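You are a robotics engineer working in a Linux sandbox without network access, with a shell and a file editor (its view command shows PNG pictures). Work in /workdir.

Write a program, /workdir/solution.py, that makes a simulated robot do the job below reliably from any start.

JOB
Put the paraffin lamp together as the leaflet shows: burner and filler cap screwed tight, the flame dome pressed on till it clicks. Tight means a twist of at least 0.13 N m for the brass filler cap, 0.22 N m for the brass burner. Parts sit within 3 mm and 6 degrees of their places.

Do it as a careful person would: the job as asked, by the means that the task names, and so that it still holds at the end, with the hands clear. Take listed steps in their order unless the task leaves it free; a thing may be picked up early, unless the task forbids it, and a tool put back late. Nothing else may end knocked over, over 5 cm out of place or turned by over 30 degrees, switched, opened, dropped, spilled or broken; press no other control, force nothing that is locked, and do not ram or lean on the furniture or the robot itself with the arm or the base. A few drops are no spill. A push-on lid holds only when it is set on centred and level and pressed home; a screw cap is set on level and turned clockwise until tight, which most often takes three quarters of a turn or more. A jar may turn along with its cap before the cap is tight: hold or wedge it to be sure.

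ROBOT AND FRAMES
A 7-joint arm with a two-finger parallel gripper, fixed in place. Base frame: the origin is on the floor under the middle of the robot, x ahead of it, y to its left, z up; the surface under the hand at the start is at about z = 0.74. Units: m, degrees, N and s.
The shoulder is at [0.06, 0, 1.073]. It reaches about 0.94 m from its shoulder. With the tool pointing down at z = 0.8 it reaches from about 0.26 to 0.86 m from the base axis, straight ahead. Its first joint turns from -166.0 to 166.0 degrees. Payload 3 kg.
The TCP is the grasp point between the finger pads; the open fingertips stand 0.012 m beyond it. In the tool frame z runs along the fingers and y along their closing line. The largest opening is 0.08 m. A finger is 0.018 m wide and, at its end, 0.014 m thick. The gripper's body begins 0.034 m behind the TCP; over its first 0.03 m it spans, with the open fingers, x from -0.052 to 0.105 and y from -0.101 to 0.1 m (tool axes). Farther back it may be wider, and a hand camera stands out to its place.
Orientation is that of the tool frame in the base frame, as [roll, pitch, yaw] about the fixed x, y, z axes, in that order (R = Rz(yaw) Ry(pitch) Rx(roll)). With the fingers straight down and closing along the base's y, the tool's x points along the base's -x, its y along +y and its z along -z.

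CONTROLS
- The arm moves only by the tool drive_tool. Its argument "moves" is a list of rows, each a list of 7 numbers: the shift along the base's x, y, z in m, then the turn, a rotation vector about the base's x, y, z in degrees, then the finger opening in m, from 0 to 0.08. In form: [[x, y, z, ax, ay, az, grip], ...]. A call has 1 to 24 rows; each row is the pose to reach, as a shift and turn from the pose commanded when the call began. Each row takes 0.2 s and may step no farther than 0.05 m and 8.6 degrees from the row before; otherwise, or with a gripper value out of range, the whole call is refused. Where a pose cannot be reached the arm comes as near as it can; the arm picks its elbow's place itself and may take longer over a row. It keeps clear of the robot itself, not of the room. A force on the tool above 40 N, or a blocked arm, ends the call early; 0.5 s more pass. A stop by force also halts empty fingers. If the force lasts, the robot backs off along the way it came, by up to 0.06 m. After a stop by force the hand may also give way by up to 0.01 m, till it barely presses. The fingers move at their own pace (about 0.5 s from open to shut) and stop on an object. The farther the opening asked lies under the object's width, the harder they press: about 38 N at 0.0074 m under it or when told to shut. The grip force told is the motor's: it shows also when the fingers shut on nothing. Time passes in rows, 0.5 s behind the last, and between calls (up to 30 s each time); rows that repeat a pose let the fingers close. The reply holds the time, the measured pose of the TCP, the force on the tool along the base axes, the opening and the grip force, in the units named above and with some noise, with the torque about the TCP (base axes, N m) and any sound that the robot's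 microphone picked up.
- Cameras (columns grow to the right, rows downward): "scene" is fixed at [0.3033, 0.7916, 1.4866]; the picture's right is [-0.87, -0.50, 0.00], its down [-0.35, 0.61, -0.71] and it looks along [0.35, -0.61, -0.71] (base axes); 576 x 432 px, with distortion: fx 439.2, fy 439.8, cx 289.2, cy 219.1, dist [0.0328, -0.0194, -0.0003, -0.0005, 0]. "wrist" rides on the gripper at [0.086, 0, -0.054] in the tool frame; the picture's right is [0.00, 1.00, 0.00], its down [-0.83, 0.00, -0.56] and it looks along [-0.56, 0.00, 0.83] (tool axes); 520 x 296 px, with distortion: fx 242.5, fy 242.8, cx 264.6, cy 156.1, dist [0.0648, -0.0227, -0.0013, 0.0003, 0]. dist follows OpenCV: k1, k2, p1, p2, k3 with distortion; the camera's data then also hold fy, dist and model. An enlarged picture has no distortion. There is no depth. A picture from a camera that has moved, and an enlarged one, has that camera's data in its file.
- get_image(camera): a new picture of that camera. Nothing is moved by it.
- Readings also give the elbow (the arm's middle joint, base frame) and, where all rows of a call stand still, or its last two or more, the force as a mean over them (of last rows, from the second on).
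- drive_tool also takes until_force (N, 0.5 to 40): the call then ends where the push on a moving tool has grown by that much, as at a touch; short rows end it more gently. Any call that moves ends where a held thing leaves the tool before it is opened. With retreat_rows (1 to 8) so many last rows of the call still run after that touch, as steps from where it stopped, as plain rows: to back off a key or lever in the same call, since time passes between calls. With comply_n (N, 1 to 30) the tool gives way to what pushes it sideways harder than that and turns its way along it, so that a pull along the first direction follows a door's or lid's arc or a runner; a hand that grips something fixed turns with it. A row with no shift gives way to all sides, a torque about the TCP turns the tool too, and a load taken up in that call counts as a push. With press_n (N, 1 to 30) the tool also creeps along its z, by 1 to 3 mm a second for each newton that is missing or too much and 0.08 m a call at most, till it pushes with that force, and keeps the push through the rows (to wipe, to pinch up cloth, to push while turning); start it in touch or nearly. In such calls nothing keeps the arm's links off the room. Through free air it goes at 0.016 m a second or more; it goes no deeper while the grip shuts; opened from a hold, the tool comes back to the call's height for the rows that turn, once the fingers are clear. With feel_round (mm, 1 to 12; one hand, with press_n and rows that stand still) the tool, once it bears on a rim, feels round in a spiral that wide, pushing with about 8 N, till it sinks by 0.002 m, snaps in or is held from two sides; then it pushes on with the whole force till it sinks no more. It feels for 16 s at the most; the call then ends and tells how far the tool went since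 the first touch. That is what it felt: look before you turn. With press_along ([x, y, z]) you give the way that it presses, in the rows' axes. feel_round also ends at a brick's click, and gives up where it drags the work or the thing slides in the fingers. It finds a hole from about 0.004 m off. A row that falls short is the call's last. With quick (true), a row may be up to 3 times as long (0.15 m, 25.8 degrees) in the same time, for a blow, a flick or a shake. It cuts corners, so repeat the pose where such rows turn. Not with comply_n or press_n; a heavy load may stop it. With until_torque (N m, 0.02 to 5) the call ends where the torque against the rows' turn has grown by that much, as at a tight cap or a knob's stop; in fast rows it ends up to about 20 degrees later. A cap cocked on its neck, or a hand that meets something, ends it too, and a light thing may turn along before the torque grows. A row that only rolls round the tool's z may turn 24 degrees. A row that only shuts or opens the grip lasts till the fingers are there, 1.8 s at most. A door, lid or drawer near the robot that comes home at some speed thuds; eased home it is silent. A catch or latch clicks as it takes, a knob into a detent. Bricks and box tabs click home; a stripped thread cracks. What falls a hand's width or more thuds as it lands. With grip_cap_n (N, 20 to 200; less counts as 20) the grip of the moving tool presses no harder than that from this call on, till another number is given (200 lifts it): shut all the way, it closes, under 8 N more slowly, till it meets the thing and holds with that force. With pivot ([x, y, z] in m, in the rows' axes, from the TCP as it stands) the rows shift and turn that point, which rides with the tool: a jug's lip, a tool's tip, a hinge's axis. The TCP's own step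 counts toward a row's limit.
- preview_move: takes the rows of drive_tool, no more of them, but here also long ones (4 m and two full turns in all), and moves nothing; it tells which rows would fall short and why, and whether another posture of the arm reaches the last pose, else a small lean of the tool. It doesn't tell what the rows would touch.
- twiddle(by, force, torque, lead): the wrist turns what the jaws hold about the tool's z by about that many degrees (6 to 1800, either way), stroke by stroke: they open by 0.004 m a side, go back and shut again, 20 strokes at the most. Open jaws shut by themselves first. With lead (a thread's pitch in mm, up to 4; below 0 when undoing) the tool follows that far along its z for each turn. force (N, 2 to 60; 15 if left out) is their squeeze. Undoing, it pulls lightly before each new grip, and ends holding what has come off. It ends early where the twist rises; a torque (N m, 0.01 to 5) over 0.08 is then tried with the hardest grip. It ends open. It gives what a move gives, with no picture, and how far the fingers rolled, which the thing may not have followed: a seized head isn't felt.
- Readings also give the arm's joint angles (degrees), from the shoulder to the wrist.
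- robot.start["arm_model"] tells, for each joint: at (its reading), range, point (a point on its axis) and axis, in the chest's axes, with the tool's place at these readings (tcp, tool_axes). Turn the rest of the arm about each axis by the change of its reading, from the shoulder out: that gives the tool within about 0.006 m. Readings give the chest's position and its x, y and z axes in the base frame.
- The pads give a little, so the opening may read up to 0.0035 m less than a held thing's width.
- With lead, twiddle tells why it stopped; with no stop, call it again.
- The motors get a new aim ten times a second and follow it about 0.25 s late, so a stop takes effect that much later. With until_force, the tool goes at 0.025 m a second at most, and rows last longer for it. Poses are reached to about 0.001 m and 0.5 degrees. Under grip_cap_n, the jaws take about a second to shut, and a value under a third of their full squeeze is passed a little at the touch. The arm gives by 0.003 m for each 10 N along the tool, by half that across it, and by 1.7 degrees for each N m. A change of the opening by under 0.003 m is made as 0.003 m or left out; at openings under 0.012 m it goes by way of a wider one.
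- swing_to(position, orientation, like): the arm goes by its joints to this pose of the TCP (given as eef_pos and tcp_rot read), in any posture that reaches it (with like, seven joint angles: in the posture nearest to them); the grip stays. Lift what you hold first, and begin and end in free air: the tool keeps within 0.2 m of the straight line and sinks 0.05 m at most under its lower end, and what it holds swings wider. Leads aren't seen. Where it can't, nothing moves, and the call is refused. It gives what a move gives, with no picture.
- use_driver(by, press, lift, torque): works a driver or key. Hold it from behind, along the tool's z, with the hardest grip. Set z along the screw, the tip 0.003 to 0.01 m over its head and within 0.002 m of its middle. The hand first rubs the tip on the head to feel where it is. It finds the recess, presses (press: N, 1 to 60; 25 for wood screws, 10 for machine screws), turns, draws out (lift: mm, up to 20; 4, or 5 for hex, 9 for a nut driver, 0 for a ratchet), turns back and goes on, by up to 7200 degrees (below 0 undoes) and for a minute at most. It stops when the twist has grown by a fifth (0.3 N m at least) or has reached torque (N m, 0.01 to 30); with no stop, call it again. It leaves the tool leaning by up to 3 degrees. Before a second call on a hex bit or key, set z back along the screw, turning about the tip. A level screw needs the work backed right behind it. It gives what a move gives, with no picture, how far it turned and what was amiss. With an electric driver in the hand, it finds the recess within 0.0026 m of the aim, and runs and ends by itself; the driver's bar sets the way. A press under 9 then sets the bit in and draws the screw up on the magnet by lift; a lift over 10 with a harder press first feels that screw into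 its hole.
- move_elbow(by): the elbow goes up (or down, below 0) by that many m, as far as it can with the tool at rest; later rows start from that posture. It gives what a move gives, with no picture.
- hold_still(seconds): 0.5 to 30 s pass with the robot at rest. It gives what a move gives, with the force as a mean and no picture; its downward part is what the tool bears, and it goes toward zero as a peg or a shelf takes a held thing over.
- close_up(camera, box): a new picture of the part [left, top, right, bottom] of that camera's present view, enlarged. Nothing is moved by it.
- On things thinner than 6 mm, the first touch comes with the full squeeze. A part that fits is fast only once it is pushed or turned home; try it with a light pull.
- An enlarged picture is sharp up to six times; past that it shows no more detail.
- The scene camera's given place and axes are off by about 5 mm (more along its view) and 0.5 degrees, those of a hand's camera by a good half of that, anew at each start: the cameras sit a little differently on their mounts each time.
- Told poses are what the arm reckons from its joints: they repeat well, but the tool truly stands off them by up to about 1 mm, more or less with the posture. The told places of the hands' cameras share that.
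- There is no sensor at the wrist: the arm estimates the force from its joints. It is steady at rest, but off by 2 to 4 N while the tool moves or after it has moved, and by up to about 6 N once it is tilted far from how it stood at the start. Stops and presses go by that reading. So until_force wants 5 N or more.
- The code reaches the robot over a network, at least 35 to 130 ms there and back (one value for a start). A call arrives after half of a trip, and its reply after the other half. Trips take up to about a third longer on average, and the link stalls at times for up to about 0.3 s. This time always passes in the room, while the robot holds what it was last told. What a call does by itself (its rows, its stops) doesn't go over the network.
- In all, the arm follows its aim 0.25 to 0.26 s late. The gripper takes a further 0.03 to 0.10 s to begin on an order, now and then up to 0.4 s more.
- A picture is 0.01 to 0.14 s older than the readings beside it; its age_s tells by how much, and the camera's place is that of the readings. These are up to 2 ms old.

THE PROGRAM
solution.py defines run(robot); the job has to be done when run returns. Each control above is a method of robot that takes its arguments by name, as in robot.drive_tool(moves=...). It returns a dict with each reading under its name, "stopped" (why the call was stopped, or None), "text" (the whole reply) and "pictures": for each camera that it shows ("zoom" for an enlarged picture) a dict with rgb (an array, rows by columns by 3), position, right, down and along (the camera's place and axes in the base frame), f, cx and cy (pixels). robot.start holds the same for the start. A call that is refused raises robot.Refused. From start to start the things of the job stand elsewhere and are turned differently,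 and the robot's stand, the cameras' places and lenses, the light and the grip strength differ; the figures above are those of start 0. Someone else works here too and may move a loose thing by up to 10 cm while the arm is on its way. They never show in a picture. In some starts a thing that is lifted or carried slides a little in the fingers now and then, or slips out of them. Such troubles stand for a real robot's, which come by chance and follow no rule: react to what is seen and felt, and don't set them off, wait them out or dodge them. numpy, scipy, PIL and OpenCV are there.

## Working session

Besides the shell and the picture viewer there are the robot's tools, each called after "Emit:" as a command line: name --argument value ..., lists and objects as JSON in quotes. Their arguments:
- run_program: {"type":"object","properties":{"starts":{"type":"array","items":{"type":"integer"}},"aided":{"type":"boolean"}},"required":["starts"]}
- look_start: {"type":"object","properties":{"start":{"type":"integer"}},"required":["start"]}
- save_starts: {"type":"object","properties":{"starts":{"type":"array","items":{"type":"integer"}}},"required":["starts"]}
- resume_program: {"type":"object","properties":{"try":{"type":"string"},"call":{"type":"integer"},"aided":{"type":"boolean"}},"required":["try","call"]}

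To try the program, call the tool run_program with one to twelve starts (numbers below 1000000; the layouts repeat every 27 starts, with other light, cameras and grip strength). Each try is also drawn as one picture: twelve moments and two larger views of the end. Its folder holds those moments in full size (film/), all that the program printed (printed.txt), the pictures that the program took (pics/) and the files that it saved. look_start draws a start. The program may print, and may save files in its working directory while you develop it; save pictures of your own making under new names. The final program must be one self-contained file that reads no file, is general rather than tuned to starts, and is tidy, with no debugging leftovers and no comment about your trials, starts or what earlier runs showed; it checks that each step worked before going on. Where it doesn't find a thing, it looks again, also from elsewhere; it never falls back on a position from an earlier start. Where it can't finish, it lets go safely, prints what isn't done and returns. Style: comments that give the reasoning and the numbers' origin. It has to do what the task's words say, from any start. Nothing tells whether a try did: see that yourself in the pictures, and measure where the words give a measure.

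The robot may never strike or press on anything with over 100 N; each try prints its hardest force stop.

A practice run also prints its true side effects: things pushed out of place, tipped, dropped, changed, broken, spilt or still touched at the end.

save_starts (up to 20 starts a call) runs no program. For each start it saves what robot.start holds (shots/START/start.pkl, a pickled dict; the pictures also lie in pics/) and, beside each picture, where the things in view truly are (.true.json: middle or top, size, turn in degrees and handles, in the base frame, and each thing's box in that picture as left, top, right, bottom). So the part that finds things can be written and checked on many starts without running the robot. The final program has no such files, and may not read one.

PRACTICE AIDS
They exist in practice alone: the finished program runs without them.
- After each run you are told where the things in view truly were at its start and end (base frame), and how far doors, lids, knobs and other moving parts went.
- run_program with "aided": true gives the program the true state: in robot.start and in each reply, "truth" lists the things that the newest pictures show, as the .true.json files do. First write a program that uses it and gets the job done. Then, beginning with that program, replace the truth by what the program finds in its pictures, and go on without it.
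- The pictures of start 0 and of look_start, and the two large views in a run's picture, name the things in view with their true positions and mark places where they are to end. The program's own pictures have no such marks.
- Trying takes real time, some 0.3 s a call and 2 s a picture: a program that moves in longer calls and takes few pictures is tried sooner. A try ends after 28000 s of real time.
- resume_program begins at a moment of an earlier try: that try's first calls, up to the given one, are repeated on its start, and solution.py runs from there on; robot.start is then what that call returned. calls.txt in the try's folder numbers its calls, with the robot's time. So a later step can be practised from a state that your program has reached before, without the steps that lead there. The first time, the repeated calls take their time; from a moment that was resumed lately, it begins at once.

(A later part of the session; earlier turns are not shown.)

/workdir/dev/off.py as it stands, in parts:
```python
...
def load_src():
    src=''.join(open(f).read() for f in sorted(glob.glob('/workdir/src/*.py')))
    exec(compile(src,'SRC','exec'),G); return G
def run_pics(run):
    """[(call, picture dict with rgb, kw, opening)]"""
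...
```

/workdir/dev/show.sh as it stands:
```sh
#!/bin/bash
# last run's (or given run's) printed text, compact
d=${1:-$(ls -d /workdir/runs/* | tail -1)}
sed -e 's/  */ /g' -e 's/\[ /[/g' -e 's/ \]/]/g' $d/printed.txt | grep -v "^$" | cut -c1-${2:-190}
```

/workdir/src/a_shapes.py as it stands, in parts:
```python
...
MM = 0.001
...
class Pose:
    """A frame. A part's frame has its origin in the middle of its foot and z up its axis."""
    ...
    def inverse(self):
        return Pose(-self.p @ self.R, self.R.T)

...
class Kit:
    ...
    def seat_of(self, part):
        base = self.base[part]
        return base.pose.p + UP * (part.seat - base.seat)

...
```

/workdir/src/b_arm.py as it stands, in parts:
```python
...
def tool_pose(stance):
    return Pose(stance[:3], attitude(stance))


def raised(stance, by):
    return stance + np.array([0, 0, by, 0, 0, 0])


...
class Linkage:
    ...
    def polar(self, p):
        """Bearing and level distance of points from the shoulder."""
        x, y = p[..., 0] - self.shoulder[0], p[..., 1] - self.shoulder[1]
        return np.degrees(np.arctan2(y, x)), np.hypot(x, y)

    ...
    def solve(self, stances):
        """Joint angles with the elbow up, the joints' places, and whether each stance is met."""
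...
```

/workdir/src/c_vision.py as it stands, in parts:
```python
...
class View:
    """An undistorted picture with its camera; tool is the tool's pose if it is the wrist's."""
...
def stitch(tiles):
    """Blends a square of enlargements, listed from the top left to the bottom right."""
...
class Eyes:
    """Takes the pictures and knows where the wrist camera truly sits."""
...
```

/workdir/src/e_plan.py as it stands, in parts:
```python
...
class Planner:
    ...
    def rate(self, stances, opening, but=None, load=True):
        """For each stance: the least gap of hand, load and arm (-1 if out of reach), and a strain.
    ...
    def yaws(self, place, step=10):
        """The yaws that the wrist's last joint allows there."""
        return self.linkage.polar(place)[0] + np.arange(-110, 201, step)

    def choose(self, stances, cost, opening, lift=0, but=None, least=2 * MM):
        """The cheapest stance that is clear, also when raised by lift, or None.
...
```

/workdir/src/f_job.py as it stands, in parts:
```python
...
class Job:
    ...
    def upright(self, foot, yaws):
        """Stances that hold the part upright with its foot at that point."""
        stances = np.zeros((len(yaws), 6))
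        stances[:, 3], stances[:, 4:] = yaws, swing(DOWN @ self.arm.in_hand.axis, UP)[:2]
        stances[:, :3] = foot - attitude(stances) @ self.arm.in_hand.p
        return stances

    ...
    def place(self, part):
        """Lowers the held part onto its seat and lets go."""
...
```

```bash
cd /workdir && dev/show.sh runs/023_start4 200 | grep -v " find " | sed -n '/== filler cap/,/== wick/p' ; dev/show.sh runs/023_start4 200 | grep -v " find " | sed -n '/== burner/,/== shade ring/p' | grep -E "stroke|left|twiddle";  dev/show.sh runs/023_start4 200 | sed -n '/== shade call/,$p'; dev/show.sh runs/023_start2 200 | tail -12
```

```text
== filler cap call 112 t=116.9
#118/19 study filler cap 0.86 [654.2 -269.2 739.3] moved [1.6 -1.1 -2.] tilt 0.3 T[653,-270] y-54 t0 z740
#118/19 grasp filler cap [654.2 -269.2 754.3 75.6 0. 0.]
#121/20 measure filler cap [653.8 -269.2 739.2] moved [-0.4 -0. 0.] share 0.90 T[653,-270] y-54 t0 z740
#126/21 measure filler cap [653.5 -269.1 739.2] moved [-0.3 0.2 0.] share 0.82 T[653,-270] y-54 t0 z740
#127/21 gripped 24.0 35.4 [-0.1 -0.2 0.1 0.2 -0.1 0.1]
#129/22 measure filler cap [654.1 -269.2 739.2] moved [0.6 -0.1 0.] share 0.96 T[653,-270] y-54 t0 z740
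#129/22 in hand [-0.7 0.3 15.1] seen [-0.1 -0. 0.1] [0.1 -0.2 0.]
#132/23 held filler cap [0. -0. -0.] [-0. -0.1 0.] share 1.00 was 0.98 o 24.0 [653.5 -268.2] 769.0 T[653,-270] y-54 t0 z770
#137/24 held filler cap [-0.3 0. 0.2] [0. -0.6 0.] share 0.95 was 0.91 o 24.0 [848.7 93.6] 858.1 T[849,91] y-73 t0 z859
#139/25 measure filler neck [848.7 93.5 819.5] moved [0.1 -0.2 0.] share 0.96 
#142/26 held filler cap [-0.1 -0.1 0.1] [0.2 -0.4 0.] share 0.95 was 0.89 o 24.0 [848.7 93.5] 837.1 T[849,91] y-73 t0 z838
#142/26 over [-0. 0. -0.4 0. -0. -0.1] T[849,91] y-73 t0 z838 
#143/26 short [-0. 0.5 7.9 0. -0. -0.1] [0.7, -0.4, 1.9] T[849,92] y-73 t0 z832
 #144 drive_tool t=151.2 p=[0.8483, 0.0939, 0.8427] F=[-0.5, 0.3, 1.5] o=0.024 g=34.9 | the tool went since the first touch: [0.0, 0.0, -0.0001] / stopped in row 4: it sank and bears again, or is held
#144/26 down [-0.2 1.1 4. 0. -0. -0.2] [-0.5, 0.3, 1.5] T[848,92] y-76 t0 z828
#153/30 study filler cap 0.84 [849. 93.2 827.7] moved [0.3 -0.2 -0.3] tilt 0.4 T[848,92] y-76 t0 z828
#153/30 sweep 206.76484648934613 -103.23515351065387
#157/31 measure filler cap [849.1 93. 827.8] moved [0. -0.3 -0.] share 0.80 T[848,92] y-76 t0 z828
#161/32 left 4.15 [0. -0.] share 0.76 T[848,92] y-76 t0 z828 T[796,82] y11 t0 z740
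#166/32 stroke 300 [-0.1 1.3 -1.2 0. -0.1 0.1] [-1.4, 2.9, 3.9] 21.7 T[849,92] y-16 t0 z827 T[797,84] y9 t0 z740
#169/33 left 3.01 [0.1 -0.] share 0.47 T[849,92] y-16 t0 z827 T[797,84] y9 t0 z740
#174/33 stroke 300 [0.1 0.6 -1.4 -0.1 -0.1 0.2] [-0.8, 1.9, 3.6] 21.0 T[849,92] y44 t0 z826 T[797,84] y9 t0 z740
#177/34 left 1.66 [0.2 -0.] share 0.45 T[849,92] y44 t0 z826 T[797,84] y9 t0 z740
#182/34 stroke 300 [0.4 0.4 -1.7 -0.1 -0.1 0.] [-0.3, -1.4, 4.4] 20.7 T[849,92] y103 t0 z825 T[797,84] y9 t0 z740
#185/35 left 0.14 [0. -0.] share 0.38 T[849,92] y103 t0 z825 T[797,84] y9 t0 z740
Looking again: the filler cap is no longer seen on its neck.
#222/35 filler [850.8 92. 819.3] [66.8 9.9]
#230/39 study filler cap 0.82 [850.4 93.2 824.3] moved [0.9 0.2 -0.6] tilt 2.8 T[849,92] y103 t0 z825
#230/39 sweep 206.64088919312917 -103.35911080687083
#233/40 measure filler cap [850.1 93.7 824.6] moved [-0.6 0.4 0.] share 0.76 T[849,92] y103 t0 z825
#237/41 left 1.08 [0.1 -0.3] share 0.80 T[849,92] y103 t0 z825 T[797,84] y9 t0 z740
#242/41 stroke 300 [-0.2 1.7 -2.4 -0. -0.1 -0.1] [-1.7, 2.5, 6.5] 21.6 T[850,92] y-84 t0 z824 T[797,85] y8 t0 z740
#245/42 left 0.39 [0.1 -0.] share 0.66 T[850,92] y-84 t0 z824 T[797,85] y8 t0 z740
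#250/42 stroke 183 [-0.3 -0.4 -1.6 -0.1 -0.1 -0.3] [-6.4, -2.5, 5.8] 22.4 T[850,92] y-86 t0 z824 T[797,85] y8 t0 z740
#253/43 left 0.30 [0.2 -0.] share 0.53 T[850,92] y-86 t0 z824 T[797,85] y8 t0 z740
#258/43 stroke 163 [0. -0.2 -1.8 -0. -0. -0.1] [-6.8, -2.6, 8.2] 21.4 T[850,92] y-87 t0 z824 T[798,85] y8 t0 z740
#261/44 left 0.16 [0.2 -0.] share 0.55 T[850,92] y-87 t0 z824 T[798,85] y8 t0 z740
== down filler cap call 261 t=279.6
 #262 twiddle t=291.3 p=[0.8502, 0.0938, 0.8373] F=[1.4, 0.1, 0.7] o=0.0379 g=0.1 | fingers rolled: 0.0 / strokes: 2 / stopped: the twist at the wrist rose to the torque asked for
#264/45 left 0.50 [0. 0.] share 0.58 T[850,92] y-87 t0 z824 T[798,85] y8 t0 z740
== wick tube call 267 t=295.5
#398/95 left 5.84 [0.1 -0.2] share 0.85 T[798,85] y41 t0 z830 T[798,85] y7 t0 z740
#403/95 stroke 300 [-0.6 1. -1.2 -0.2 -0.1 0.3] [-4.7, 1.1, 5.4] 18.0 T[798,85] y102 t0 z828 T[798,85] y7 t0 z740
#406/96 left 4.48 [0.2 0.1] share 0.91 T[798,85] y101 t0 z828 T[798,85] y7 t0 z740
#411/96 stroke 300 [-0.4 0.9 -1.6 -0.1 -0.1 0.2] [-5.1, 0.6, 6.9] 18.5 T[798,85] y162 t0 z827 T[798,85] y7 t0 z740
#414/97 left 2.46 [0.4 0.1] share 0.89 T[798,85] y162 t0 z827 T[798,85] y7 t0 z740
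#419/97 stroke 300 [-0.5 0.2 -1.4 0.1 -0.1 0.1] [-3.3, 0.8, 4.4] 17.6 T[798,85] y-138 t0 z825 T[798,85] y7 t0 z740
#422/98 left 1.15 [0.4 0.] share 0.86 T[798,85] y-138 t0 z825 T[798,85] y7 t0 z740
#427/98 stroke 297 [-0.6 -0.6 -2.1 -0.2 0. 0.1] [-2.1, -0.1, 5.2] 23.0 T[798,85] y25 t0 z824 T[798,85] y7 t0 z740
#430/99 left 0.08 [0.4 0.1] share 0.83 T[798,85] y25 t0 z824 T[798,85] y7 t0 z740
 #431 twiddle t=493.6 p=[0.7979, 0.0856, 0.8569] F=[0.6, 0.1, 1.4] o=0.0437 g=0.0 | fingers rolled: 7.0 / strokes: 1
#436/99 stroke 60 [-0.5 -0.3 -1.1 0.7 0. 0.1] [-3.6, -1.3, 13.7] 35.7 T[798,86] y21 t0 z824 T[798,86] y5 t0 z740
 #438 twiddle t=513.0 p=[0.7979, 0.0851, 0.8569] F=[1.2, 0.3, 1.0] o=0.0427 g=0.2 | fingers rolled: 7.0 / strokes: 2
#443/99 stroke 60 [0.2 -0.7 -1. 0.9 0. 0.1] [-5.3, -2.1, 13.6] 35.0 T[799,87] y18 t0 z824 T[799,87] y4 t0 z740
 #445 twiddle t=525.7 p=[0.7992, 0.0853, 0.8569] F=[0.6, -0.8, 0.4] o=0.0427 g=0.0 | fingers rolled: 7.0 / strokes: 1
#450/99 stroke 60 [-0.4 -0.9 -0.9 0.5 -0. -0.2] [-4.6, -2.9, 14.6] 35.0 T[799,87] y17 t0 z824 T[799,87] y4 t0 z740
 #452 twiddle t=545.6 p=[0.7976, 0.0845, 0.8569] F=[0.4, -0.5, 1.2] o=0.0427 g=0.1 | fingers rolled: 7.0 / strokes: 2
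#457/99 stroke 60 [0. -1.1 -1. 1. 0. 0.1] [-7.6, -3.7, 14.5] 33.6 T[799,87] y15 t0 z824 T[799,87] y2 t0 z740
 #459 twiddle t=565.7 p=[0.7983, 0.0843, 0.8569] F=[0.4, -0.1, 1.2] o=0.0422 g=0.1 | fingers rolled: 0.0 / strokes: 2 / stopped: the twist at the wrist rose to the torque asked for
#461/100 left -1.84 [0. -0.] share 0.42 T[799,87] y15 t0 z824 T[799,87] y2 t0 z740
== shade call 629 t=753.5
#635/168 study shade 0.92 [537.7 -335.6 739.] moved [-0.3 -0.6 -1.] tilt 0.1 T[536,-336] y14 t0 z740
#635/168 grasp shade [539.8 -334.1 832.3 34.9 0. 60.]
#638/169 measure shade [537.1 -335. 739.1] moved [-0.6 0.7 0.] share 0.86 T[536,-336] y14 t0 z740
#643/170 measure shade [537. -335.3 739.1] moved [-0.1 -0.4 0.] share 0.78 T[536,-336] y14 t0 z740
#644/170 gripped 56.599999999999994 35.8 [-0.1 0.6 0.2 -0.1 0.1 0.1]
#646/171 measure shade [536.3 -335.1 739.1] moved [-0.7 0.3 0.] share 0.76 T[536,-336] y14 t0 z740
#646/171 in hand [-78.9 0.1 50.7] seen [0.5 -0.1 -0.7] [0. -0.1 0.1]
#649/172 held shade [0.2 0.2 0.2] [-0.1 0.2 -0.1] share 0.93 was 0.94 o 56.6 [535.5 -335.6] 768.8 T[536,-336] y14 t0 z770
#653/173 held shade [0.3 0.3 0.2] [-0.1 0.2 -0.1] share 0.97 was 0.95 o 56.6 [799.8 88.7] 1015.9 T[801,89] y76 t0 z1018
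#655/174 measure shade ring [799.9 88.9 843.3] moved [0.1 0.3 -0.] share 0.88 T[800,87] y-109 t0 z844
#658/175 held shade [0.3 0.3 0.2] [-0.1 0.2 -0.2] share 0.97 was 0.96 o 56.6 [800.5 88.6] 994.8 T[801,88] y76 t0 z996
#662/176 held shade [0.1 0. -0.1] [0. -0.1 0.] share 0.76 was 0.75 o 56.6 [799.8 88.8] 862.8 T[801,89] y76 t0 z864
#662/176 over [0.1 -0.1 -0.4 0. 0.3 -0.] T[801,89] y76 t0 z864 T[800,87] y-109 t0 z844
#663/176 down [0.7 0.1 -0.4 -0.1 0.2 0.1] [0.1, 0.2, 0.3] T[801,89] y76 t0 z848
#672/180 study shade 0.81 [801.5 89.6 847.1] moved [1.6 0.7 -0.2] tilt 0.3 T[801,89] y76 t0 z848
The lamp is put together.
real 947 s, cpu 100 s {'drive_tool': (238, 361), 'close_up': (366, 131), 'move_elbow': (1, 1), 'drive_tool/until_force': (50, 113), 'drive_tool/press_n': (15, 120), 'twiddle': (6, 74)}
#619/168 measure shade [575.1 -379.5 739.5] moved [0. -0.1 0.] share 0.70 T[575,-379] y93 t0 z740
#619/168 in hand [-79.3 -0.3 49.3] seen [0.6 -0.2 -0.5] [0.1 0.1 0.1]
#622/169 held shade [0.2 -0.1 0.2] [0. 0.2 0.] share 0.92 was 0.91 o 56.4 [575.2 -379.6] 769.1 T[576,-378] y93 t0 z769
#625/170 held shade [0.2 -0. 0.2] [0. 0.2 0.] share 0.96 was 0.96 o 56.1 [687.6 65.8] 1016.9 T[687,67] y126 t0 z1017
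#627/171 measure shade ring [687.4 65.7 843.8] moved [-0.2 0.3 -0.] share 0.95 T[686,67] y-37 t0 z844
#630/172 held shade [0.2 -0. 0.2] [0. 0.2 0.] share 0.98 was 0.97 o 56.1 [686.8 65.5] 995.7 T[687,67] y125 t0 z996
#634/173 held shade [0.2 -0.1 0.2] [0. 0.2 0.1] share 0.82 was 0.82 o 56.1 [687.4 64.9] 863.7 T[687,66] y125 t0 z864
#634/173 over [0. -0.6 -0.1 -0.1 0. 0.2] T[687,66] y125 t0 z864 T[686,67] y-37 t0 z844
#635/173 down [0.4 -0. -0.3 -0.1 -0.1 0.1] [-1.5, 1.0, 0.7] T[687,67] y125 t0 z848
#643/177 study shade 0.83 [687.8 65.4 847.6] moved [0.4 -0.3 -0.3] tilt 0.2 T[687,67] y125 t0 z848
The lamp is put together.
real 922 s, cpu 103 s {'drive_tool': (231, 357), 'close_up': (346, 130), 'drive_tool/until_force': (49, 113), 'move_elbow': (2, 3), 'drive_tool/press_n': (13, 109), 'twiddle': (6, 58)}
```

```bash
cd /workdir && cat > dev/tq.py <<'E'
import pickle,sys
log=pickle.load(open(sys.argv[1]+'/rec.pkl','rb'))
a,b=int(sys.argv[2]),int(sys.argv[3])
for i,(n,kw,r) in enumerate(log):
    if a<=i<=b and n!='close_up':
        T={t['name']:t for t in r.get('truth',[])}
        print(i,n,[k for k in kw if k!='moves'],r['time'],'F',r['force'],'M',r['moment'],'o',r['opening'],'g',r['gripper_force'],'yaw',r['tcp_rot'][2],[(T[k]['yaw']) for k in ('brass burner','brass filler cap','paraffin lamp tank') if k in T])
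E
python3 dev/tq.py runs/023_start2 342 384; python3 dev/tq.py runs/023_start2 171 178; python3 dev/tq.py runs/023_start3 353 368;python3 dev/tq.py runs/023_start4 424 460
```

```text
342 drive_tool [] 433.0 F [0.1, -0.2, 0.4] M [0.01, 0.08, 0.04] o 0.0359 g 0.1 yaw -1.0 [-108.0, 175.0, -45.0]
343 drive_tool [] 434.4 F [0.5, -0.2, 0.0] M [-0.02, 0.16, 0.04] o 0.0269 g 17.7 yaw -1.4 [-108.0, 175.0, -45.0]
344 drive_tool ['press_n', 'press_along'] 439.0 F [-4.2, -0.3, 8.2] M [0.02, 0.31, 0.12] o 0.0278 g 19.0 yaw 85.7 [60.0, 174.0, -45.0]
345 drive_tool [] 439.9 F [-0.5, 1.0, 2.2] M [-0.02, 0.2, -0.01] o 0.0276 g 18.3 yaw 85.6 [60.0, 174.0, -45.0]
346 drive_tool [] 441.1 F [0.0, -0.1, 0.8] M [-0.18, 0.11, -0.15] o 0.0357 g 0.1 yaw 85.8 [60.0, 174.0, -45.0]
349 twiddle ['by', 'force', 'torque', 'lead'] 445.7 F [0.1, -0.1, 0.2] M [0.02, 0.1, -0.01] o 0.043 g 0.1 yaw 78.9 [60.0, 174.0, -45.0]
350 drive_tool [] 446.9 F [0.6, -0.6, 0.1] M [-0.02, 0.18, 0.05] o 0.043 g 0.0 yaw 78.9 [60.0, 174.0, -45.0]
351 drive_tool [] 448.4 F [0.5, -0.8, -0.6] M [0.07, 0.07, -0.05] o 0.043 g 0.0 yaw 146.1 [60.0, 174.0, -45.0]
352 drive_tool [] 449.6 F [-0.7, -2.1, -0.2] M [-0.01, 0.07, -0.2] o 0.0276 g 29.4 yaw 145.9 [60.0, 174.0, -45.0]
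353 drive_tool ['press_n', 'press_along'] 451.6 F [-9.5, -2.2, 13.4] M [-0.28, -0.11, 0.17] o 0.0276 g 29.9 yaw 86.5 [55.0, 174.0, -46.0]
354 drive_tool [] 452.5 F [-3.3, -2.9, 3.1] M [-0.28, -0.12, 0.17] o 0.0276 g 29.3 yaw 86.3 [55.0, 174.0, -46.0]
355 drive_tool [] 454.1 F [-0.4, 0.4, -0.2] M [-0.19, 0.07, -0.03] o 0.0357 g 0.1 yaw 86.3 [55.0, 174.0, -46.0]
356 twiddle ['by', 'force', 'torque', 'lead'] 458.5 F [0.3, -0.3, 0.2] M [-0.04, -0.02, -0.06] o 0.0437 g 0.1 yaw 79.1 [55.0, 174.0, -46.0]
357 drive_tool [] 459.7 F [0.1, -0.8, 0.0] M [0.07, 0.0, -0.03] o 0.0437 g 0.1 yaw 79.1 [55.0, 174.0, -46.0]
358 drive_tool [] 461.1 F [-0.2, 0.8, 0.4] M [-0.18, 0.02, -0.14] o 0.0437 g 0.1 yaw 146.1 [55.0, 174.0, -46.0]
359 drive_tool [] 462.4 F [-0.5, 1.4, 0.5] M [-0.11, -0.03, 0.03] o 0.0276 g 31.4 yaw 145.9 [55.0, 174.0, -46.0]
360 drive_tool ['press_n', 'press_along'] 464.5 F [-3.8, -3.0, 13.3] M [-0.16, 0.03, 0.42] o 0.0276 g 31.3 yaw 86.5 [52.0, 173.0, -47.0]
361 drive_tool [] 465.4 F [-1.8, -2.2, 5.9] M [-0.17, -0.15, 0.33] o 0.0276 g 31.0 yaw 86.4 [52.0, 173.0, -47.0]
362 drive_tool [] 466.8 F [0.0, 0.1, 0.0] M [-0.14, 0.11, -0.02] o 0.0357 g 0.0 yaw 86.3 [52.0, 173.0, -47.0]
363 twiddle ['by', 'force', 'torque', 'lead'] 471.5 F [0.7, 0.3, 0.5] M [-0.12, 0.17, 0.0] o 0.0426 g 0.0 yaw 79.1 [52.0, 173.0, -47.0]
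364 drive_tool [] 472.7 F [0.5, 0.2, 0.5] M [-0.19, 0.17, -0.01] o 0.0426 g 0.0 yaw 79.1 [52.0, 173.0, -47.0]
365 drive_tool [] 474.1 F [-0.4, 0.2, 0.2] M [0.0, -0.06, -0.13] o 0.0426 g 0.1 yaw 146.2 [52.0, 173.0, -47.0]
366 drive_tool [] 475.4 F [1.9, 2.4, 0.0] M [-0.02, -0.1, -0.04] o 0.0276 g 30.8 yaw 146.1 [52.0, 173.0, -47.0]
367 drive_tool ['press_n', 'press_along'] 477.4 F [-4.4, -2.4, 13.2] M [-0.07, -0.06, 0.18] o 0.0276 g 31.0 yaw 86.3 [50.0, 173.0, -47.0]
368 drive_tool [] 478.3 F [-4.4, -1.1, 6.4] M [-0.08, -0.11, 0.09] o 0.0276 g 30.6 yaw 86.3 [50.0, 173.0, -47.0]
369 drive_tool [] 479.9 F [-0.6, 0.7, 0.6] M [-0.07, 0.13, -0.16] o 0.0366 g 0.0 yaw 86.3 [50.0, 173.0, -47.0]
370 twiddle ['by', 'force', 'torque', 'lead'] 484.3 F [-0.8, 1.0, 1.3] M [-0.23, -0.05, 0.01] o 0.0428 g 0.1 yaw 79.3 [50.0, 173.0, -47.0]
371 drive_tool [] 485.7 F [-0.5, 0.5, 1.6] M [-0.19, 0.1, -0.03] o 0.0428 g 0.0 yaw 79.3 [50.0, 173.0, -47.0]
372 drive_tool [] 487.1 F [-0.1, 1.0, 0.7] M [-0.09, 0.1, -0.17] o 0.0428 g 0.0 yaw 146.2 [50.0, 173.0, -47.0]
373 drive_tool [] 488.4 F [1.1, 2.3, 0.7] M [-0.11, 0.0, -0.14] o 0.0274 g 30.2 yaw 146.0 [50.0, 173.0, -47.0]
374 drive_tool ['press_n', 'press_along'] 490.5 F [-5.7, -3.8, 15.0] M [-0.14, 0.4, 0.56] o 0.0274 g 30.1 yaw 86.5 [49.0, 172.0, -48.0]
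375 drive_tool [] 491.3 F [-3.0, -3.1, 7.3] M [-0.1, 0.38, 0.37] o 0.0274 g 29.8 yaw 86.3 [49.0, 172.0, -48.0]
376 drive_tool [] 492.8 F [-0.1, -0.1, 0.3] M [-0.15, 0.19, 0.04] o 0.0363 g 0.0 yaw 86.2 [49.0, 172.0, -48.0]
377 twiddle ['by', 'force', 'torque', 'lead'] 497.4 F [0.4, -0.7, 0.1] M [0.05, 0.16, -0.08] o 0.0428 g 0.1 yaw 78.7 [49.0, 172.0, -48.0]
378 drive_tool [] 498.7 F [0.4, -0.5, -0.2] M [0.08, 0.08, -0.06] o 0.0428 g 0.1 yaw 78.7 [49.0, 172.0, -48.0]
379 drive_tool [] 500.2 F [1.9, -0.5, -0.2] M [0.01, 0.31, -0.11] o 0.0428 g 0.0 yaw 146.0 [49.0, 172.0, -48.0]
380 drive_tool [] 501.4 F [3.8, 1.8, -0.3] M [-0.02, 0.2, 0.06] o 0.0274 g 30.3 yaw 146.0 [48.0, 172.0, -48.0]
381 drive_tool ['press_n', 'press_along'] 503.5 F [-5.6, -4.0, 16.0] M [-0.12, 0.29, 0.46] o 0.0274 g 30.1 yaw 86.8 [47.0, 171.0, -48.0]
382 drive_tool [] 504.3 F [-1.4, -4.8, 6.4] M [-0.07, 0.37, 0.44] o 0.0274 g 29.7 yaw 86.8 [47.0, 171.0, -48.0]
383 drive_tool [] 506.0 F [0.6, -0.4, -0.1] M [-0.02, 0.15, 0.04] o 0.0363 g 0.1 yaw 86.8 [47.0, 171.0, -48.0]
171 drive_tool [] 220.2 F [-0.7, 0.2, 0.0] M [-0.16, -0.08, 0.04] o 0.0334 g 0.0 yaw -23.4 [104.0, -14.0, -45.0]
172 drive_tool [] 221.2 F [-1.2, 0.2, 0.4] M [-0.1, -0.16, -0.06] o 0.0244 g 19.4 yaw -23.5 [104.0, -14.0, -45.0]
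173 drive_tool ['press_n', 'press_along'] 226.1 F [-4.3, -1.5, 4.7] M [-0.16, 0.16, 0.15] o 0.0246 g 17.1 yaw 82.5 [104.0, 172.0, -45.0]
174 drive_tool [] 226.9 F [-3.4, -1.2, 3.0] M [-0.18, 0.22, 0.11] o 0.0246 g 17.0 yaw 82.4 [104.0, 172.0, -45.0]
175 drive_tool [] 228.1 F [0.2, 0.3, -1.1] M [-0.16, 0.15, 0.06] o 0.0327 g 0.0 yaw 82.4 [104.0, 172.0, -45.0]
178 twiddle ['by', 'force', 'torque', 'lead'] 239.9 F [0.5, -0.1, 0.5] M [-0.02, 0.09, -0.15] o 0.0403 g 0.0 yaw 75.4 [104.0, 175.0, -45.0]
353 drive_tool [] 422.2 F [0.2, -1.4, 0.4] M [0.3, -0.01, 0.2] o 0.0357 g 0.1 yaw -55.0 [161.0, 58.0, 77.0]
354 drive_tool [] 423.2 F [3.0, -0.1, 0.8] M [0.21, -0.08, 0.17] o 0.0275 g 21.6 yaw -55.5 [161.0, 58.0, 77.0]
355 drive_tool ['press_n', 'press_along'] 426.9 F [0.4, -2.2, 4.3] M [0.25, -0.06, 0.38] o 0.0278 g 23.1 yaw 98.8 [-24.0, 58.0, 77.0]
356 drive_tool [] 427.7 F [0.7, -2.1, 1.9] M [0.29, -0.16, 0.26] o 0.0278 g 22.4 yaw 98.8 [-24.0, 58.0, 77.0]
357 drive_tool [] 428.9 F [1.0, -1.6, 1.7] M [0.19, 0.03, 0.22] o 0.0357 g 0.1 yaw 98.3 [-24.0, 58.0, 77.0]
360 twiddle ['by', 'force', 'torque', 'lead'] 433.8 F [0.4, -1.8, 1.1] M [0.24, 0.09, 0.15] o 0.0426 g 0.1 yaw 91.8 [-24.0, 58.0, 77.0]
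361 drive_tool [] 435.0 F [0.2, -2.1, -1.0] M [0.33, 0.0, 0.03] o 0.0426 g 0.1 yaw 91.8 [-24.0, 58.0, 77.0]
362 drive_tool [] 436.4 F [-0.2, -2.2, 0.0] M [0.33, 0.01, 0.12] o 0.0426 g 0.2 yaw 158.7 [-24.0, 58.0, 77.0]
363 drive_tool [] 437.6 F [0.1, -0.1, -0.3] M [0.42, -0.06, 0.26] o 0.0273 g 36.3 yaw 158.6 [-24.0, 58.0, 77.0]
364 drive_tool ['press_n', 'press_along'] 439.6 F [-1.6, -4.0, 13.1] M [0.18, -0.3, 0.43] o 0.027 g 34.3 yaw 99.4 [-34.0, 58.0, 76.0]
365 drive_tool [] 440.4 F [0.8, -1.2, 8.2] M [0.23, 0.46, 0.45] o 0.027 g 34.2 yaw 99.2 [-34.0, 58.0, 76.0]
366 drive_tool [] 442.0 F [-0.3, -1.4, 1.8] M [0.2, -0.01, 0.07] o 0.036 g 0.0 yaw 99.3 [-35.0, 58.0, 76.0]
367 twiddle ['by', 'force', 'torque', 'lead'] 453.2 F [0.1, -0.7, 0.6] M [0.12, -0.02, 0.11] o 0.042 g 0.0 yaw 97.6 [-35.0, 58.0, 76.0]
424 drive_tool [] 480.2 F [0.3, -0.2, 1.7] M [-0.2, 0.04, -0.03] o 0.036 g 0.1 yaw 23.5 [-138.0, -87.0, 7.0]
425 drive_tool [] 481.4 F [0.8, 0.1, 1.2] M [-0.15, 0.11, -0.04] o 0.0271 g 18.9 yaw 23.4 [-138.0, -87.0, 7.0]
426 drive_tool ['press_n', 'press_along'] 486.2 F [-2.1, -0.1, 5.2] M [-0.23, 0.23, 0.15] o 0.0278 g 23.0 yaw 86.5 [25.0, -87.0, 7.0]
427 drive_tool [] 487.0 F [-1.9, -0.3, 1.8] M [-0.16, -0.28, 0.08] o 0.0276 g 22.1 yaw 86.5 [25.0, -87.0, 7.0]
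428 drive_tool [] 488.8 F [0.9, 0.3, 1.2] M [-0.21, -0.03, 0.06] o 0.0358 g 0.1 yaw 86.4 [25.0, -87.0, 7.0]
431 twiddle ['by', 'force', 'torque', 'lead'] 493.6 F [0.6, 0.1, 1.4] M [-0.14, -0.08, 0.0] o 0.0437 g 0.0 yaw 79.7 [25.0, -87.0, 7.0]
432 drive_tool [] 494.8 F [0.6, -0.5, 0.6] M [-0.03, -0.05, 0.09] o 0.0437 g 0.0 yaw 79.7 [25.0, -87.0, 7.0]
433 drive_tool [] 496.2 F [0.4, -1.0, 1.1] M [-0.03, -0.02, 0.01] o 0.0437 g 0.1 yaw 146.9 [25.0, -87.0, 7.0]
434 drive_tool [] 497.4 F [0.0, -1.9, 1.9] M [0.11, -0.11, 0.05] o 0.0276 g 36.2 yaw 146.7 [25.0, -87.0, 7.0]
435 drive_tool ['press_n', 'press_along'] 499.4 F [-3.6, -1.3, 13.7] M [-0.04, 0.26, 0.41] o 0.0276 g 35.7 yaw 87.5 [21.0, -89.0, 5.0]
436 drive_tool [] 500.2 F [-0.7, -0.2, 7.8] M [0.07, 0.3, 0.33] o 0.0274 g 35.4 yaw 87.4 [21.0, -89.0, 5.0]
437 drive_tool [] 501.8 F [0.6, 0.0, 1.6] M [-0.09, 0.0, 0.08] o 0.0365 g 0.1 yaw 87.4 [21.0, -89.0, 5.0]
438 twiddle ['by', 'force', 'torque', 'lead'] 513.0 F [1.2, 0.3, 1.0] M [-0.08, 0.06, 0.02] o 0.0427 g 0.2 yaw 79.6 [21.0, -89.0, 5.0]
439 drive_tool [] 514.1 F [0.8, -0.8, 0.3] M [0.03, 0.01, 0.0] o 0.0427 g 0.1 yaw 79.6 [21.0, -89.0, 5.0]
440 drive_tool [] 515.5 F [0.0, -0.3, 0.7] M [-0.12, 0.02, -0.03] o 0.0427 g 0.1 yaw 147.1 [21.0, -89.0, 5.0]
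441 drive_tool [] 516.7 F [4.9, 0.0, 0.3] M [-0.03, 0.08, 0.04] o 0.0274 g 35.2 yaw 146.9 [21.0, -89.0, 5.0]
442 drive_tool ['press_n', 'press_along'] 518.7 F [-5.3, -2.1, 13.6] M [-0.11, -0.38, 0.35] o 0.0274 g 35.0 yaw 87.7 [18.0, -91.0, 4.0]
443 drive_tool [] 519.5 F [-2.1, -1.3, 8.1] M [-0.06, 0.05, 0.35] o 0.0274 g 34.6 yaw 87.6 [18.0, -91.0, 4.0]
444 drive_tool [] 521.1 F [-0.2, 0.4, 1.3] M [-0.1, -0.12, -0.06] o 0.0362 g 0.1 yaw 87.6 [18.0, -91.0, 4.0]
445 twiddle ['by', 'force', 'torque', 'lead'] 525.7 F [0.6, -0.8, 0.4] M [-0.05, 0.06, -0.03] o 0.0427 g 0.0 yaw 80.1 [18.0, -91.0, 4.0]
446 drive_tool [] 526.9 F [0.9, -0.3, 0.3] M [-0.09, 0.09, -0.03] o 0.0427 g 0.0 yaw 80.1 [18.0, -91.0, 4.0]
447 drive_tool [] 528.3 F [0.4, 1.2, 0.7] M [-0.22, -0.03, -0.05] o 0.0427 g 0.0 yaw 146.8 [18.0, -91.0, 4.0]
448 drive_tool [] 529.5 F [2.3, 2.7, 0.8] M [-0.1, -0.18, -0.03] o 0.0274 g 34.4 yaw 146.7 [18.0, -91.0, 4.0]
449 drive_tool ['press_n', 'press_along'] 531.5 F [-4.6, -2.9, 14.6] M [0.03, 0.31, 0.38] o 0.0274 g 35.0 yaw 87.3 [17.0, -91.0, 4.0]
450 drive_tool [] 532.3 F [-2.1, -2.3, 7.1] M [-0.03, -0.07, 0.3] o 0.0271 g 33.8 yaw 87.2 [17.0, -91.0, 4.0]
451 drive_tool [] 534.4 F [-0.1, 0.0, 0.6] M [-0.05, -0.03, -0.07] o 0.0362 g 0.0 yaw 87.3 [17.0, -91.0, 4.0]
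452 twiddle ['by', 'force', 'torque', 'lead'] 545.6 F [0.4, -0.5, 1.2] M [0.04, -0.05, -0.16] o 0.0427 g 0.1 yaw 80.0 [17.0, -91.0, 4.0]
453 drive_tool [] 546.8 F [0.0, -0.4, 0.7] M [0.04, -0.11, -0.12] o 0.0427 g 0.0 yaw 80.0 [17.0, -91.0, 4.0]
454 drive_tool [] 548.2 F [0.0, 1.1, 0.7] M [-0.19, -0.03, -0.12] o 0.0427 g 0.1 yaw 147.4 [17.0, -91.0, 4.0]
455 drive_tool [] 549.8 F [2.9, 2.3, 1.0] M [-0.11, -0.18, 0.06] o 0.0271 g 34.4 yaw 146.9 [17.0, -91.0, 3.0]
456 drive_tool ['press_n', 'press_along'] 551.8 F [-7.6, -3.7, 14.5] M [-0.08, -0.24, 0.44] o 0.0269 g 33.6 yaw 87.8 [15.0, -92.0, 3.0]
457 drive_tool [] 552.6 F [-4.0, -2.1, 7.5] M [-0.17, -0.34, 0.38] o 0.0269 g 33.5 yaw 87.7 [15.0, -92.0, 2.0]
458 drive_tool [] 554.2 F [1.2, 0.5, 1.3] M [-0.15, 0.08, 0.02] o 0.036 g 0.1 yaw 87.7 [15.0, -92.0, 2.0]
459 twiddle ['by', 'force', 'torque', 'lead'] 565.7 F [0.4, -0.1, 1.2] M [-0.04, 0.03, 0.13] o 0.0422 g 0.1 yaw 86.1 [15.0, -92.0, 2.0]
```

```bash
cd /workdir && ls dev; cat dev/off.py dev/prof.py dev/mkck.py dev/exp.py dev/build.sh 2>/dev/null | cut -c1-220
```

```text
ba.pkl
ba.py
ba2.py
build.sh
ck.pkl
e1.py
e2.py
e3.py
e4.py
ed.py
exp.py
f1.py
f2.py
f3.py
f4.py
f5.py
f6.py
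f7.py
geo.py
hooks.py
lib0.py
m1.png
m2.png
mkck.py
mont.py
off.py
pano
prof.py
prof2.py
resume.txt
show.sh
src_v1
survey_solution.py
sv.py
t_cal.py
tq.py
v1.py
x_head.py
"""offline access to the program's classes and to a run's pictures"""
import glob, pickle, json, os, sys
import numpy as np
from PIL import Image
G={}
def load_src():
    src=''.join(open(f).read() for f in sorted(glob.glob('/workdir/src/*.py')))
    exec(compile(src,'SRC','exec'),G); return G
def run_pics(run):
    """[(call, picture dict with rgb, kw, opening)]"""
    log=pickle.load(open(run+'/rec.pkl','rb'))
    files=sorted(glob.glob(run+'/pics/*_zoom.png'))
    zs=[];op=0.08
    for i,(n,kw,r) in enumerate(log):
        op=r.get('opening',op)
        if n=='close_up': zs.append((i,r['pictures']['zoom'],kw,op))
    assert len(files)==len(zs),(len(files),len(zs))
    for f,z in zip(files,zs): z[1]['rgb']=np.array(Image.open(f).convert('RGB'))
    return log,zs
import sys; sys.path.insert(0,'/workdir/dev')
from off import *
G=load_src(); globals().update(G)
np.set_printoptions(suppress=True,precision=2,linewidth=200)
def views_of(run):
    log,zs=run_pics(run)
    ck=pickle.load(open(run+'/ck_red_washer.pkl','rb'))
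    st=ck['start']
    R=Rotation.from_euler('xyz',st['tcp_rot'],degrees=True).as_matrix()
    told=Pose(st['eef_pos'],R).inverse()*Eyes.told(st['pictures']['wrist'])
    mount=Pose(*ck['mount']); grey=np.median(st['pictures']['wrist']['rgb'],(0,1))
    V={}
    for i,p,kw,op in zs:
        if kw['camera']!='wrist': continue
        V[i]=(p,op)
    def get(i):
        p,op=V[i]; tool=Eyes.told(p)*told.inverse()
        return View(p,tool*mount,grey,tool,op)
    return V,get
if __name__=='__main__':
    V,get=views_of('runs/020_start0')
    print([i for i in V if 488<i<530], [i for i in V if 548<i<568],[i for i in V if 608<i<628])
"""mkck.py run ckname call [index x y z]: a checkpoint for another call, hand empty"""
import sys,pickle,numpy as np
run,name,call=sys.argv[1:4]
ck=pickle.load(open('%s/ck_%s.pkl'%(run,name),'rb'))
ck['call']=int(call); ck['aim']=None; ck['grip']=0.08
for p in ck['parts']: p[1].pop('doubted',None)
if len(sys.argv)>4:
    k=int(sys.argv[4]); ck['parts'][k]=((np.array(list(map(float,sys.argv[5:8]))),np.eye(3)),ck['parts'][k][1])
pickle.dump(ck,open('/workdir/dev/ck.pkl','wb')); open('/workdir/dev/resume.txt','w').write('/workdir/dev/ck.pkl')
def _exp(self):
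    restore(self)
    arm, kit = self.arm, self.kit; part = kit.burner
    arm.fingers(0.036)
    around = lambda low, yaw: np.r_[part.pose.p + UP * (low + TIP), yaw, 0, 0]
    def tw(**k):
        r = arm.take_over(self.robot.twiddle(lead=2, **k)); arm.grip = arm.opening
        self.height_left(part)
    self.height_left(part)
    arm.go(around(part.low, arm.aim[3]), 0.01); arm.send(arm.rolls(150))
    for t in (0.03, 0.06, 0.1, 0.15):
        tw(by=12, force=30, torque=t)
    for k in range(3):
        arm.fingers(0.036)
        arm.go(around(part.low, arm.aim[3]), 0.01); arm.send(arm.rolls(216))
        self.stroke(part, around(part.low, 216), 216 - (200, 200, 200)[k], 0, 10)
        self.height_left(part)
    for t in (0.25, 0.3, 0.4):
        tw(by=12, force=30, torque=t)
    self.let_go(0.055)
Job.assemble = _exp
#!/bin/bash
cd /workdir && cat src/*.py dev/hooks.py > solution.py && python -c "import ast;ast.parse(open('solution.py').read())" && echo built
```

```bash
cd /workdir && cat > dev/ev.py <<'E'
"""rebuilds a Job offline from a recorded event"""
import sys; sys.path.insert(0,'/workdir/dev')
from off import *
G=load_src(); globals().update(G)
np.set_printoptions(suppress=True,precision=1,linewidth=200)
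def mm(s): return np.asarray(s) * np.array([1000, 1000, 1000, 1, 1, 1])[:len(s)]
G['dbg']=lambda *a: print(*a); G['mm']=mm; G['tru']=lambda p:''
class Fake:
    class Refused(Exception): pass
    def __init__(s,start): s.start=start
def events(run): return pickle.load(open(run+'/events.pkl','rb'))
def job_at(start,e):
    j=Job(Fake(start)); P=lambda q: None if q is None else Pose(*q)
    j.eyes.mount=P(e['mount'])
    for p,(pose,d) in zip(j.kit.all,e['parts']): p.pose=P(pose); p.__dict__.update(d)
    j.by={p.name:p for p in j.kit.all}
    j.arm.held=e['held'] and j.by[e['held']]; j.arm.in_hand=P(e['in_hand']); j.seen=P(e['seen'])
    j.arm.aim=j.arm.stance=e['aim']; j.arm.grip=j.arm.opening=e['grip']; j.arm.tool=tool_pose(e['aim'])
    return j
def views(run,start,e):
    log,zs=run_pics(run)
    R=Rotation.from_euler('xyz',start['tcp_rot'],degrees=True).as_matrix()
    told=Pose(start['eef_pos'],R).inverse()*Eyes.told(start['pictures']['wrist'])
    grey=np.median(start['pictures']['wrist']['rgb'],(0,1)); V={i:(p,op) for i,p,kw,op in zs}
    def get(i,mount=None):
        if isinstance(i,list): return stitch([get(k,mount) for k in i])
        p,op=V[i]; tool=Eyes.told(p)*told.inverse()
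        return View(p,tool*Pose(*(mount or e['mount'])),grey,tool,op)
    return get
E
cat > /tmp/r1.py <<'E'
import sys; sys.path.insert(0,'/workdir/dev')
from ev import *
st,E=events('runs/023_start3')
e=[e for e in E if e['kind']=='check_held' and e['last']==687][0]
j=job_at(st,e); kit,arm=j.kit,j.arm; part=kit.shade
print(mm(arm.aim))
base, depth = kit.base[part], part.entry - part.seat
stances = j.upright(kit.seat_of(part), j.planner.yaws(base.pose.p))
mid_wrist = np.abs(stances[:, 3] - arm.linkage.polar(base.pose.p)[0] - 45)
s=j.planner.choose(stances, mid_wrist / 300, arm.opening + 7 * MM, depth + 0.025)
print(mm(s))
print(np.c_[stances[:,3],j.planner.rate(stances,0.06,load=False)[0]*1000,j.planner.rate(raised(stances,depth+.025),0.06)[0]*1000].T)
goal=raised(s,depth+.025)
for r in (0.4,0.5,0.6,0.66,0.7):
  for z in (0.9,1.0,1.1):
    y=np.arange(-130,220,10.); S=np.c_[np.tile(arm.linkage.place(0,r,z),(len(y),1)),y,0*y,60+0*y]
    print(r,z,''.join('#' if m else '.' for m in arm.linkage.solve(S)[2]))
E
python3 /tmp/r1.py
```

```text
[ 711.9 -274.   862.7 -102.5    0.    60. ]
[572.5 174.8 940.1  58.5   0.1  60.1]
[[  -91.5   -81.5   -71.5   -61.5   -51.5   -41.5   -31.5   -21.5   -11.5    -1.5     8.5    18.5    28.5    38.5    48.5    58.5    68.5    78.5    88.5    98.5   108.5   118.5   128.5   138.5
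    148.5   158.5   168.5   178.5   188.5   198.5   208.5   218.5]
 [    5.      5.      5.      5.      5.      5.      5.      5.      5.      5.      5.      5.      5.      5.      5.      5.      5.      5.      5.      5.      5.      5.      5.      5.
      5.      5.      5.      5.  -1000.  -1000.  -1000.  -1000. ]
 [   49.3    49.3    49.3    49.3    49.3    49.3    49.3    49.3    49.3    49.3    49.3    49.3    49.3    49.3    49.3    49.3    49.3    49.3    49.3    49.3    49.3    49.3    49.3    49.3
     49.3    49.3    49.3    49.3    49.3    49.3 -1000.  -1000. ]]
0.4 0.9 ##############################.....
0.4 1.0 ############################.#.....
0.4 1.1 ##############################.....
0.5 0.9 ##############################.....
0.5 1.0 ###############################....
0.5 1.1 ###############################....
0.6 0.9 ###########.....##############.....
0.6 1.0 ###########.....###############....
0.6 1.1 ##########.......###############...
0.66 0.9 ########...........###########.....
0.66 1.0 ########...........############....
0.66 1.1 ########...........#############...
0.7 0.9 #######.............##########.....
0.7 1.0 #######.............###########....
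0.7 1.1 ######...............###########...
```

```bash
cd /workdir && python3 - <<'E'
import pickle
log=pickle.load(open('runs/023_start4/rec.pkl','rb'))
for i in (434,438,459): 
    print(i,log[i][1] if log[i][0]=='twiddle' else '', [k for k in log[i][2]]); print(log[i][2]['text']); print()
E
grep -l twiddle runs/*/printed.txt; grep -h "twiddle t" runs/0{0,1}*/printed.txt runs/02{0,1,2}*/printed.txt | cut -c1-230 | sed 's/  */ /g' | tail -60
```

```text
434  ['stopped', 'text', 'time', 'eef_pos', 'tcp_rot', 'force', 'mean force', 'moment', 'opening', 'gripper_force', 'joint angles', 'elbow', "joints allow a turn about the tool's z of", 'chest position', 'chest axes', 'truth', 'pictures']
time: 497.4
eef_pos: [0.7985, 0.0857, 0.8581]
tcp_rot: [179.9, 0.1, 146.7]
force: [0.0, -1.9, 1.9]
mean force: [-0.09, -1.49, 2.1]
moment: [0.11, -0.11, 0.05]
opening: 0.0276
gripper_force: 36.2
joint angles: [11.8, 49.5, -7.2, 75.7, 6.6, 55.1, 36.6]
elbow: [0.349, 0.0501, 1.2161]
joints allow a turn about the tool's z of: [90.0, -270.0]
chest position: [-0.0001, -0.0001, 1.0732]
chest axes: [[1.0, 0.0, 0.0001], [0.0, 1.0, 0.0], [-0.0001, 0.0, 1.0]]

438 {'by': 7, 'force': 30, 'torque': 0.255, 'lead': np.float64(2.0)} ['stopped', 'text', 'time', 'eef_pos', 'tcp_rot', 'force', 'mean force', 'moment', 'opening', 'gripper_force', 'joint angles', 'elbow', 'chest position', 'chest axes', 'fingers rolled', 'strokes', 'truth', 'pictures']
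time: 513.0
eef_pos: [0.7979, 0.0851, 0.8569]
tcp_rot: [180.0, -0.1, 79.6]
force: [1.2, 0.3, 1.0]
mean force: [1.23, 0.23, 0.95]
moment: [-0.08, 0.06, 0.02]
opening: 0.0427
gripper_force: 0.2
joint angles: [19.9, 51.0, -18.6, 75.4, 17.5, 56.4, 98.4]
elbow: [0.3458, 0.0748, 1.2109]
chest position: [0.0, -0.0001, 1.0732]
chest axes: [[1.0, 0.0, 0.0], [0.0, 1.0, 0.0], [0.0, 0.0, 1.0]]
fingers rolled: 7.0
strokes: 2

459 {'by': 7, 'force': 30, 'torque': 0.255, 'lead': np.float64(2.0)} ['stopped', 'text', 'time', 'eef_pos', 'tcp_rot', 'force', 'mean force', 'moment', 'opening', 'gripper_force', 'joint angles', 'elbow', 'chest position', 'chest axes', 'fingers rolled', 'strokes', 'truth', 'pictures']
time: 565.7
eef_pos: [0.7983, 0.0843, 0.8569]
tcp_rot: [-180.0, -0.1, 86.1]
force: [0.4, -0.1, 1.2]
mean force: [0.53, -0.33, 1.28]
moment: [-0.04, 0.03, 0.13]
opening: 0.0422
gripper_force: 0.1
joint angles: [18.5, 50.7, -16.8, 75.4, 15.8, 56.1, 92.7]
elbow: [0.3469, 0.0709, 1.212]
chest position: [-0.0, -0.0001, 1.073]
chest axes: [[1.0, 0.0, 0.0], [0.0, 1.0, 0.0], [0.0, 0.0, 1.0]]
fingers rolled: 0.0
strokes: 2
stopped: the twist at the wrist rose to the torque asked for

runs/010_start0/printed.txt
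runs/016_start0/printed.txt
runs/020_start0/printed.txt
runs/021_start0/printed.txt
runs/022_start0/printed.txt
runs/023_start2/printed.txt
runs/023_start3/printed.txt
runs/023_start4/printed.txt
 #59 twiddle t=91.2 p=[0.6213, 0.121, 0.8593] F=[0.9, -0.5, -0.9] M=[0.09, 0.01, -0.22] o=0.0004 g=0.0 | fingers rolled: 190.0 / strokes: 2 / stopped: the grip shut on nothing
 #130 twiddle t=148.4 p=[0.6225, 0.1221, 0.8405] F=[0.2, 0.7, -0.8] M=[0.05, 0.09, -0.04] o=0.0378 g=0.1 | fingers rolled: 2.0 / strokes: 2 / stopped: the twist at the wrist rose to the torque asked for
 #262 twiddle t=323.1 p=[0.5778, 0.1501, 0.8457] F=[1.5, -1.1, 0.1] M=[0.16, 0.24, -0.32] o=0.0635 g=0.1 | fingers rolled: 1.0 / strokes: 2 / stopped: the twist at the wrist rose to the torque asked for
 #461 twiddle t=500.6 p=[0.6227, 0.1218, 0.837] F=[0.1, 0.5, -1.0] o=0.038 g=0.1 | fingers rolled: 15.0 / strokes: 1
 #472 twiddle t=516.2 p=[0.6212, 0.122, 0.8374] F=[1.1, 0.3, -0.9] o=0.0384 g=0.1 | fingers rolled: 15.0 / strokes: 1
 #483 twiddle t=537.3 p=[0.6228, 0.1216, 0.8367] F=[1.2, -0.4, -2.1] o=0.0382 g=0.0 | fingers rolled: 0.0 / strokes: 2 / stopped: the twist at the wrist rose to the torque asked for
 #108 twiddle t=262.7 p=[0.6223, 0.1217, 0.837] F=[0.6, 1.5, -1.1] o=0.0382 g=0.0 | fingers rolled: 0.0 / strokes: 2 / stopped: the twist at the wrist rose to the torque asked for
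 #311 twiddle t=526.0 p=[0.5773, 0.1494, 0.8483] F=[1.9, 1.3, -2.0] o=0.0614 g=0.0 | fingers rolled: 0.0 / strokes: 2 / stopped: the twist at the wrist rose to the torque asked for
 #7 twiddle t=445.4 p=[0.578, 0.1495, 0.8598] F=[0.2, 1.6, -0.4] o=0.042 g=0.0 | fingers rolled: 1.0 / strokes: 2 / stopped: the twist at the wrist rose to the torque asked for
 #10 twiddle t=450.9 p=[0.5779, 0.1494, 0.8598] F=[0.7, 0.1, 0.0] o=0.042 g=0.1 | fingers rolled: 12.0 / strokes: 1
 #13 twiddle t=455.9 p=[0.5778, 0.1493, 0.8597] F=[0.4, -0.3, -1.9] o=0.042 g=0.1 | fingers rolled: 12.0 / strokes: 1
 #16 twiddle t=460.9 p=[0.5776, 0.1492, 0.8596] F=[0.5, 0.0, -0.9] o=0.042 g=0.1 | fingers rolled: 12.0 / strokes: 1
```

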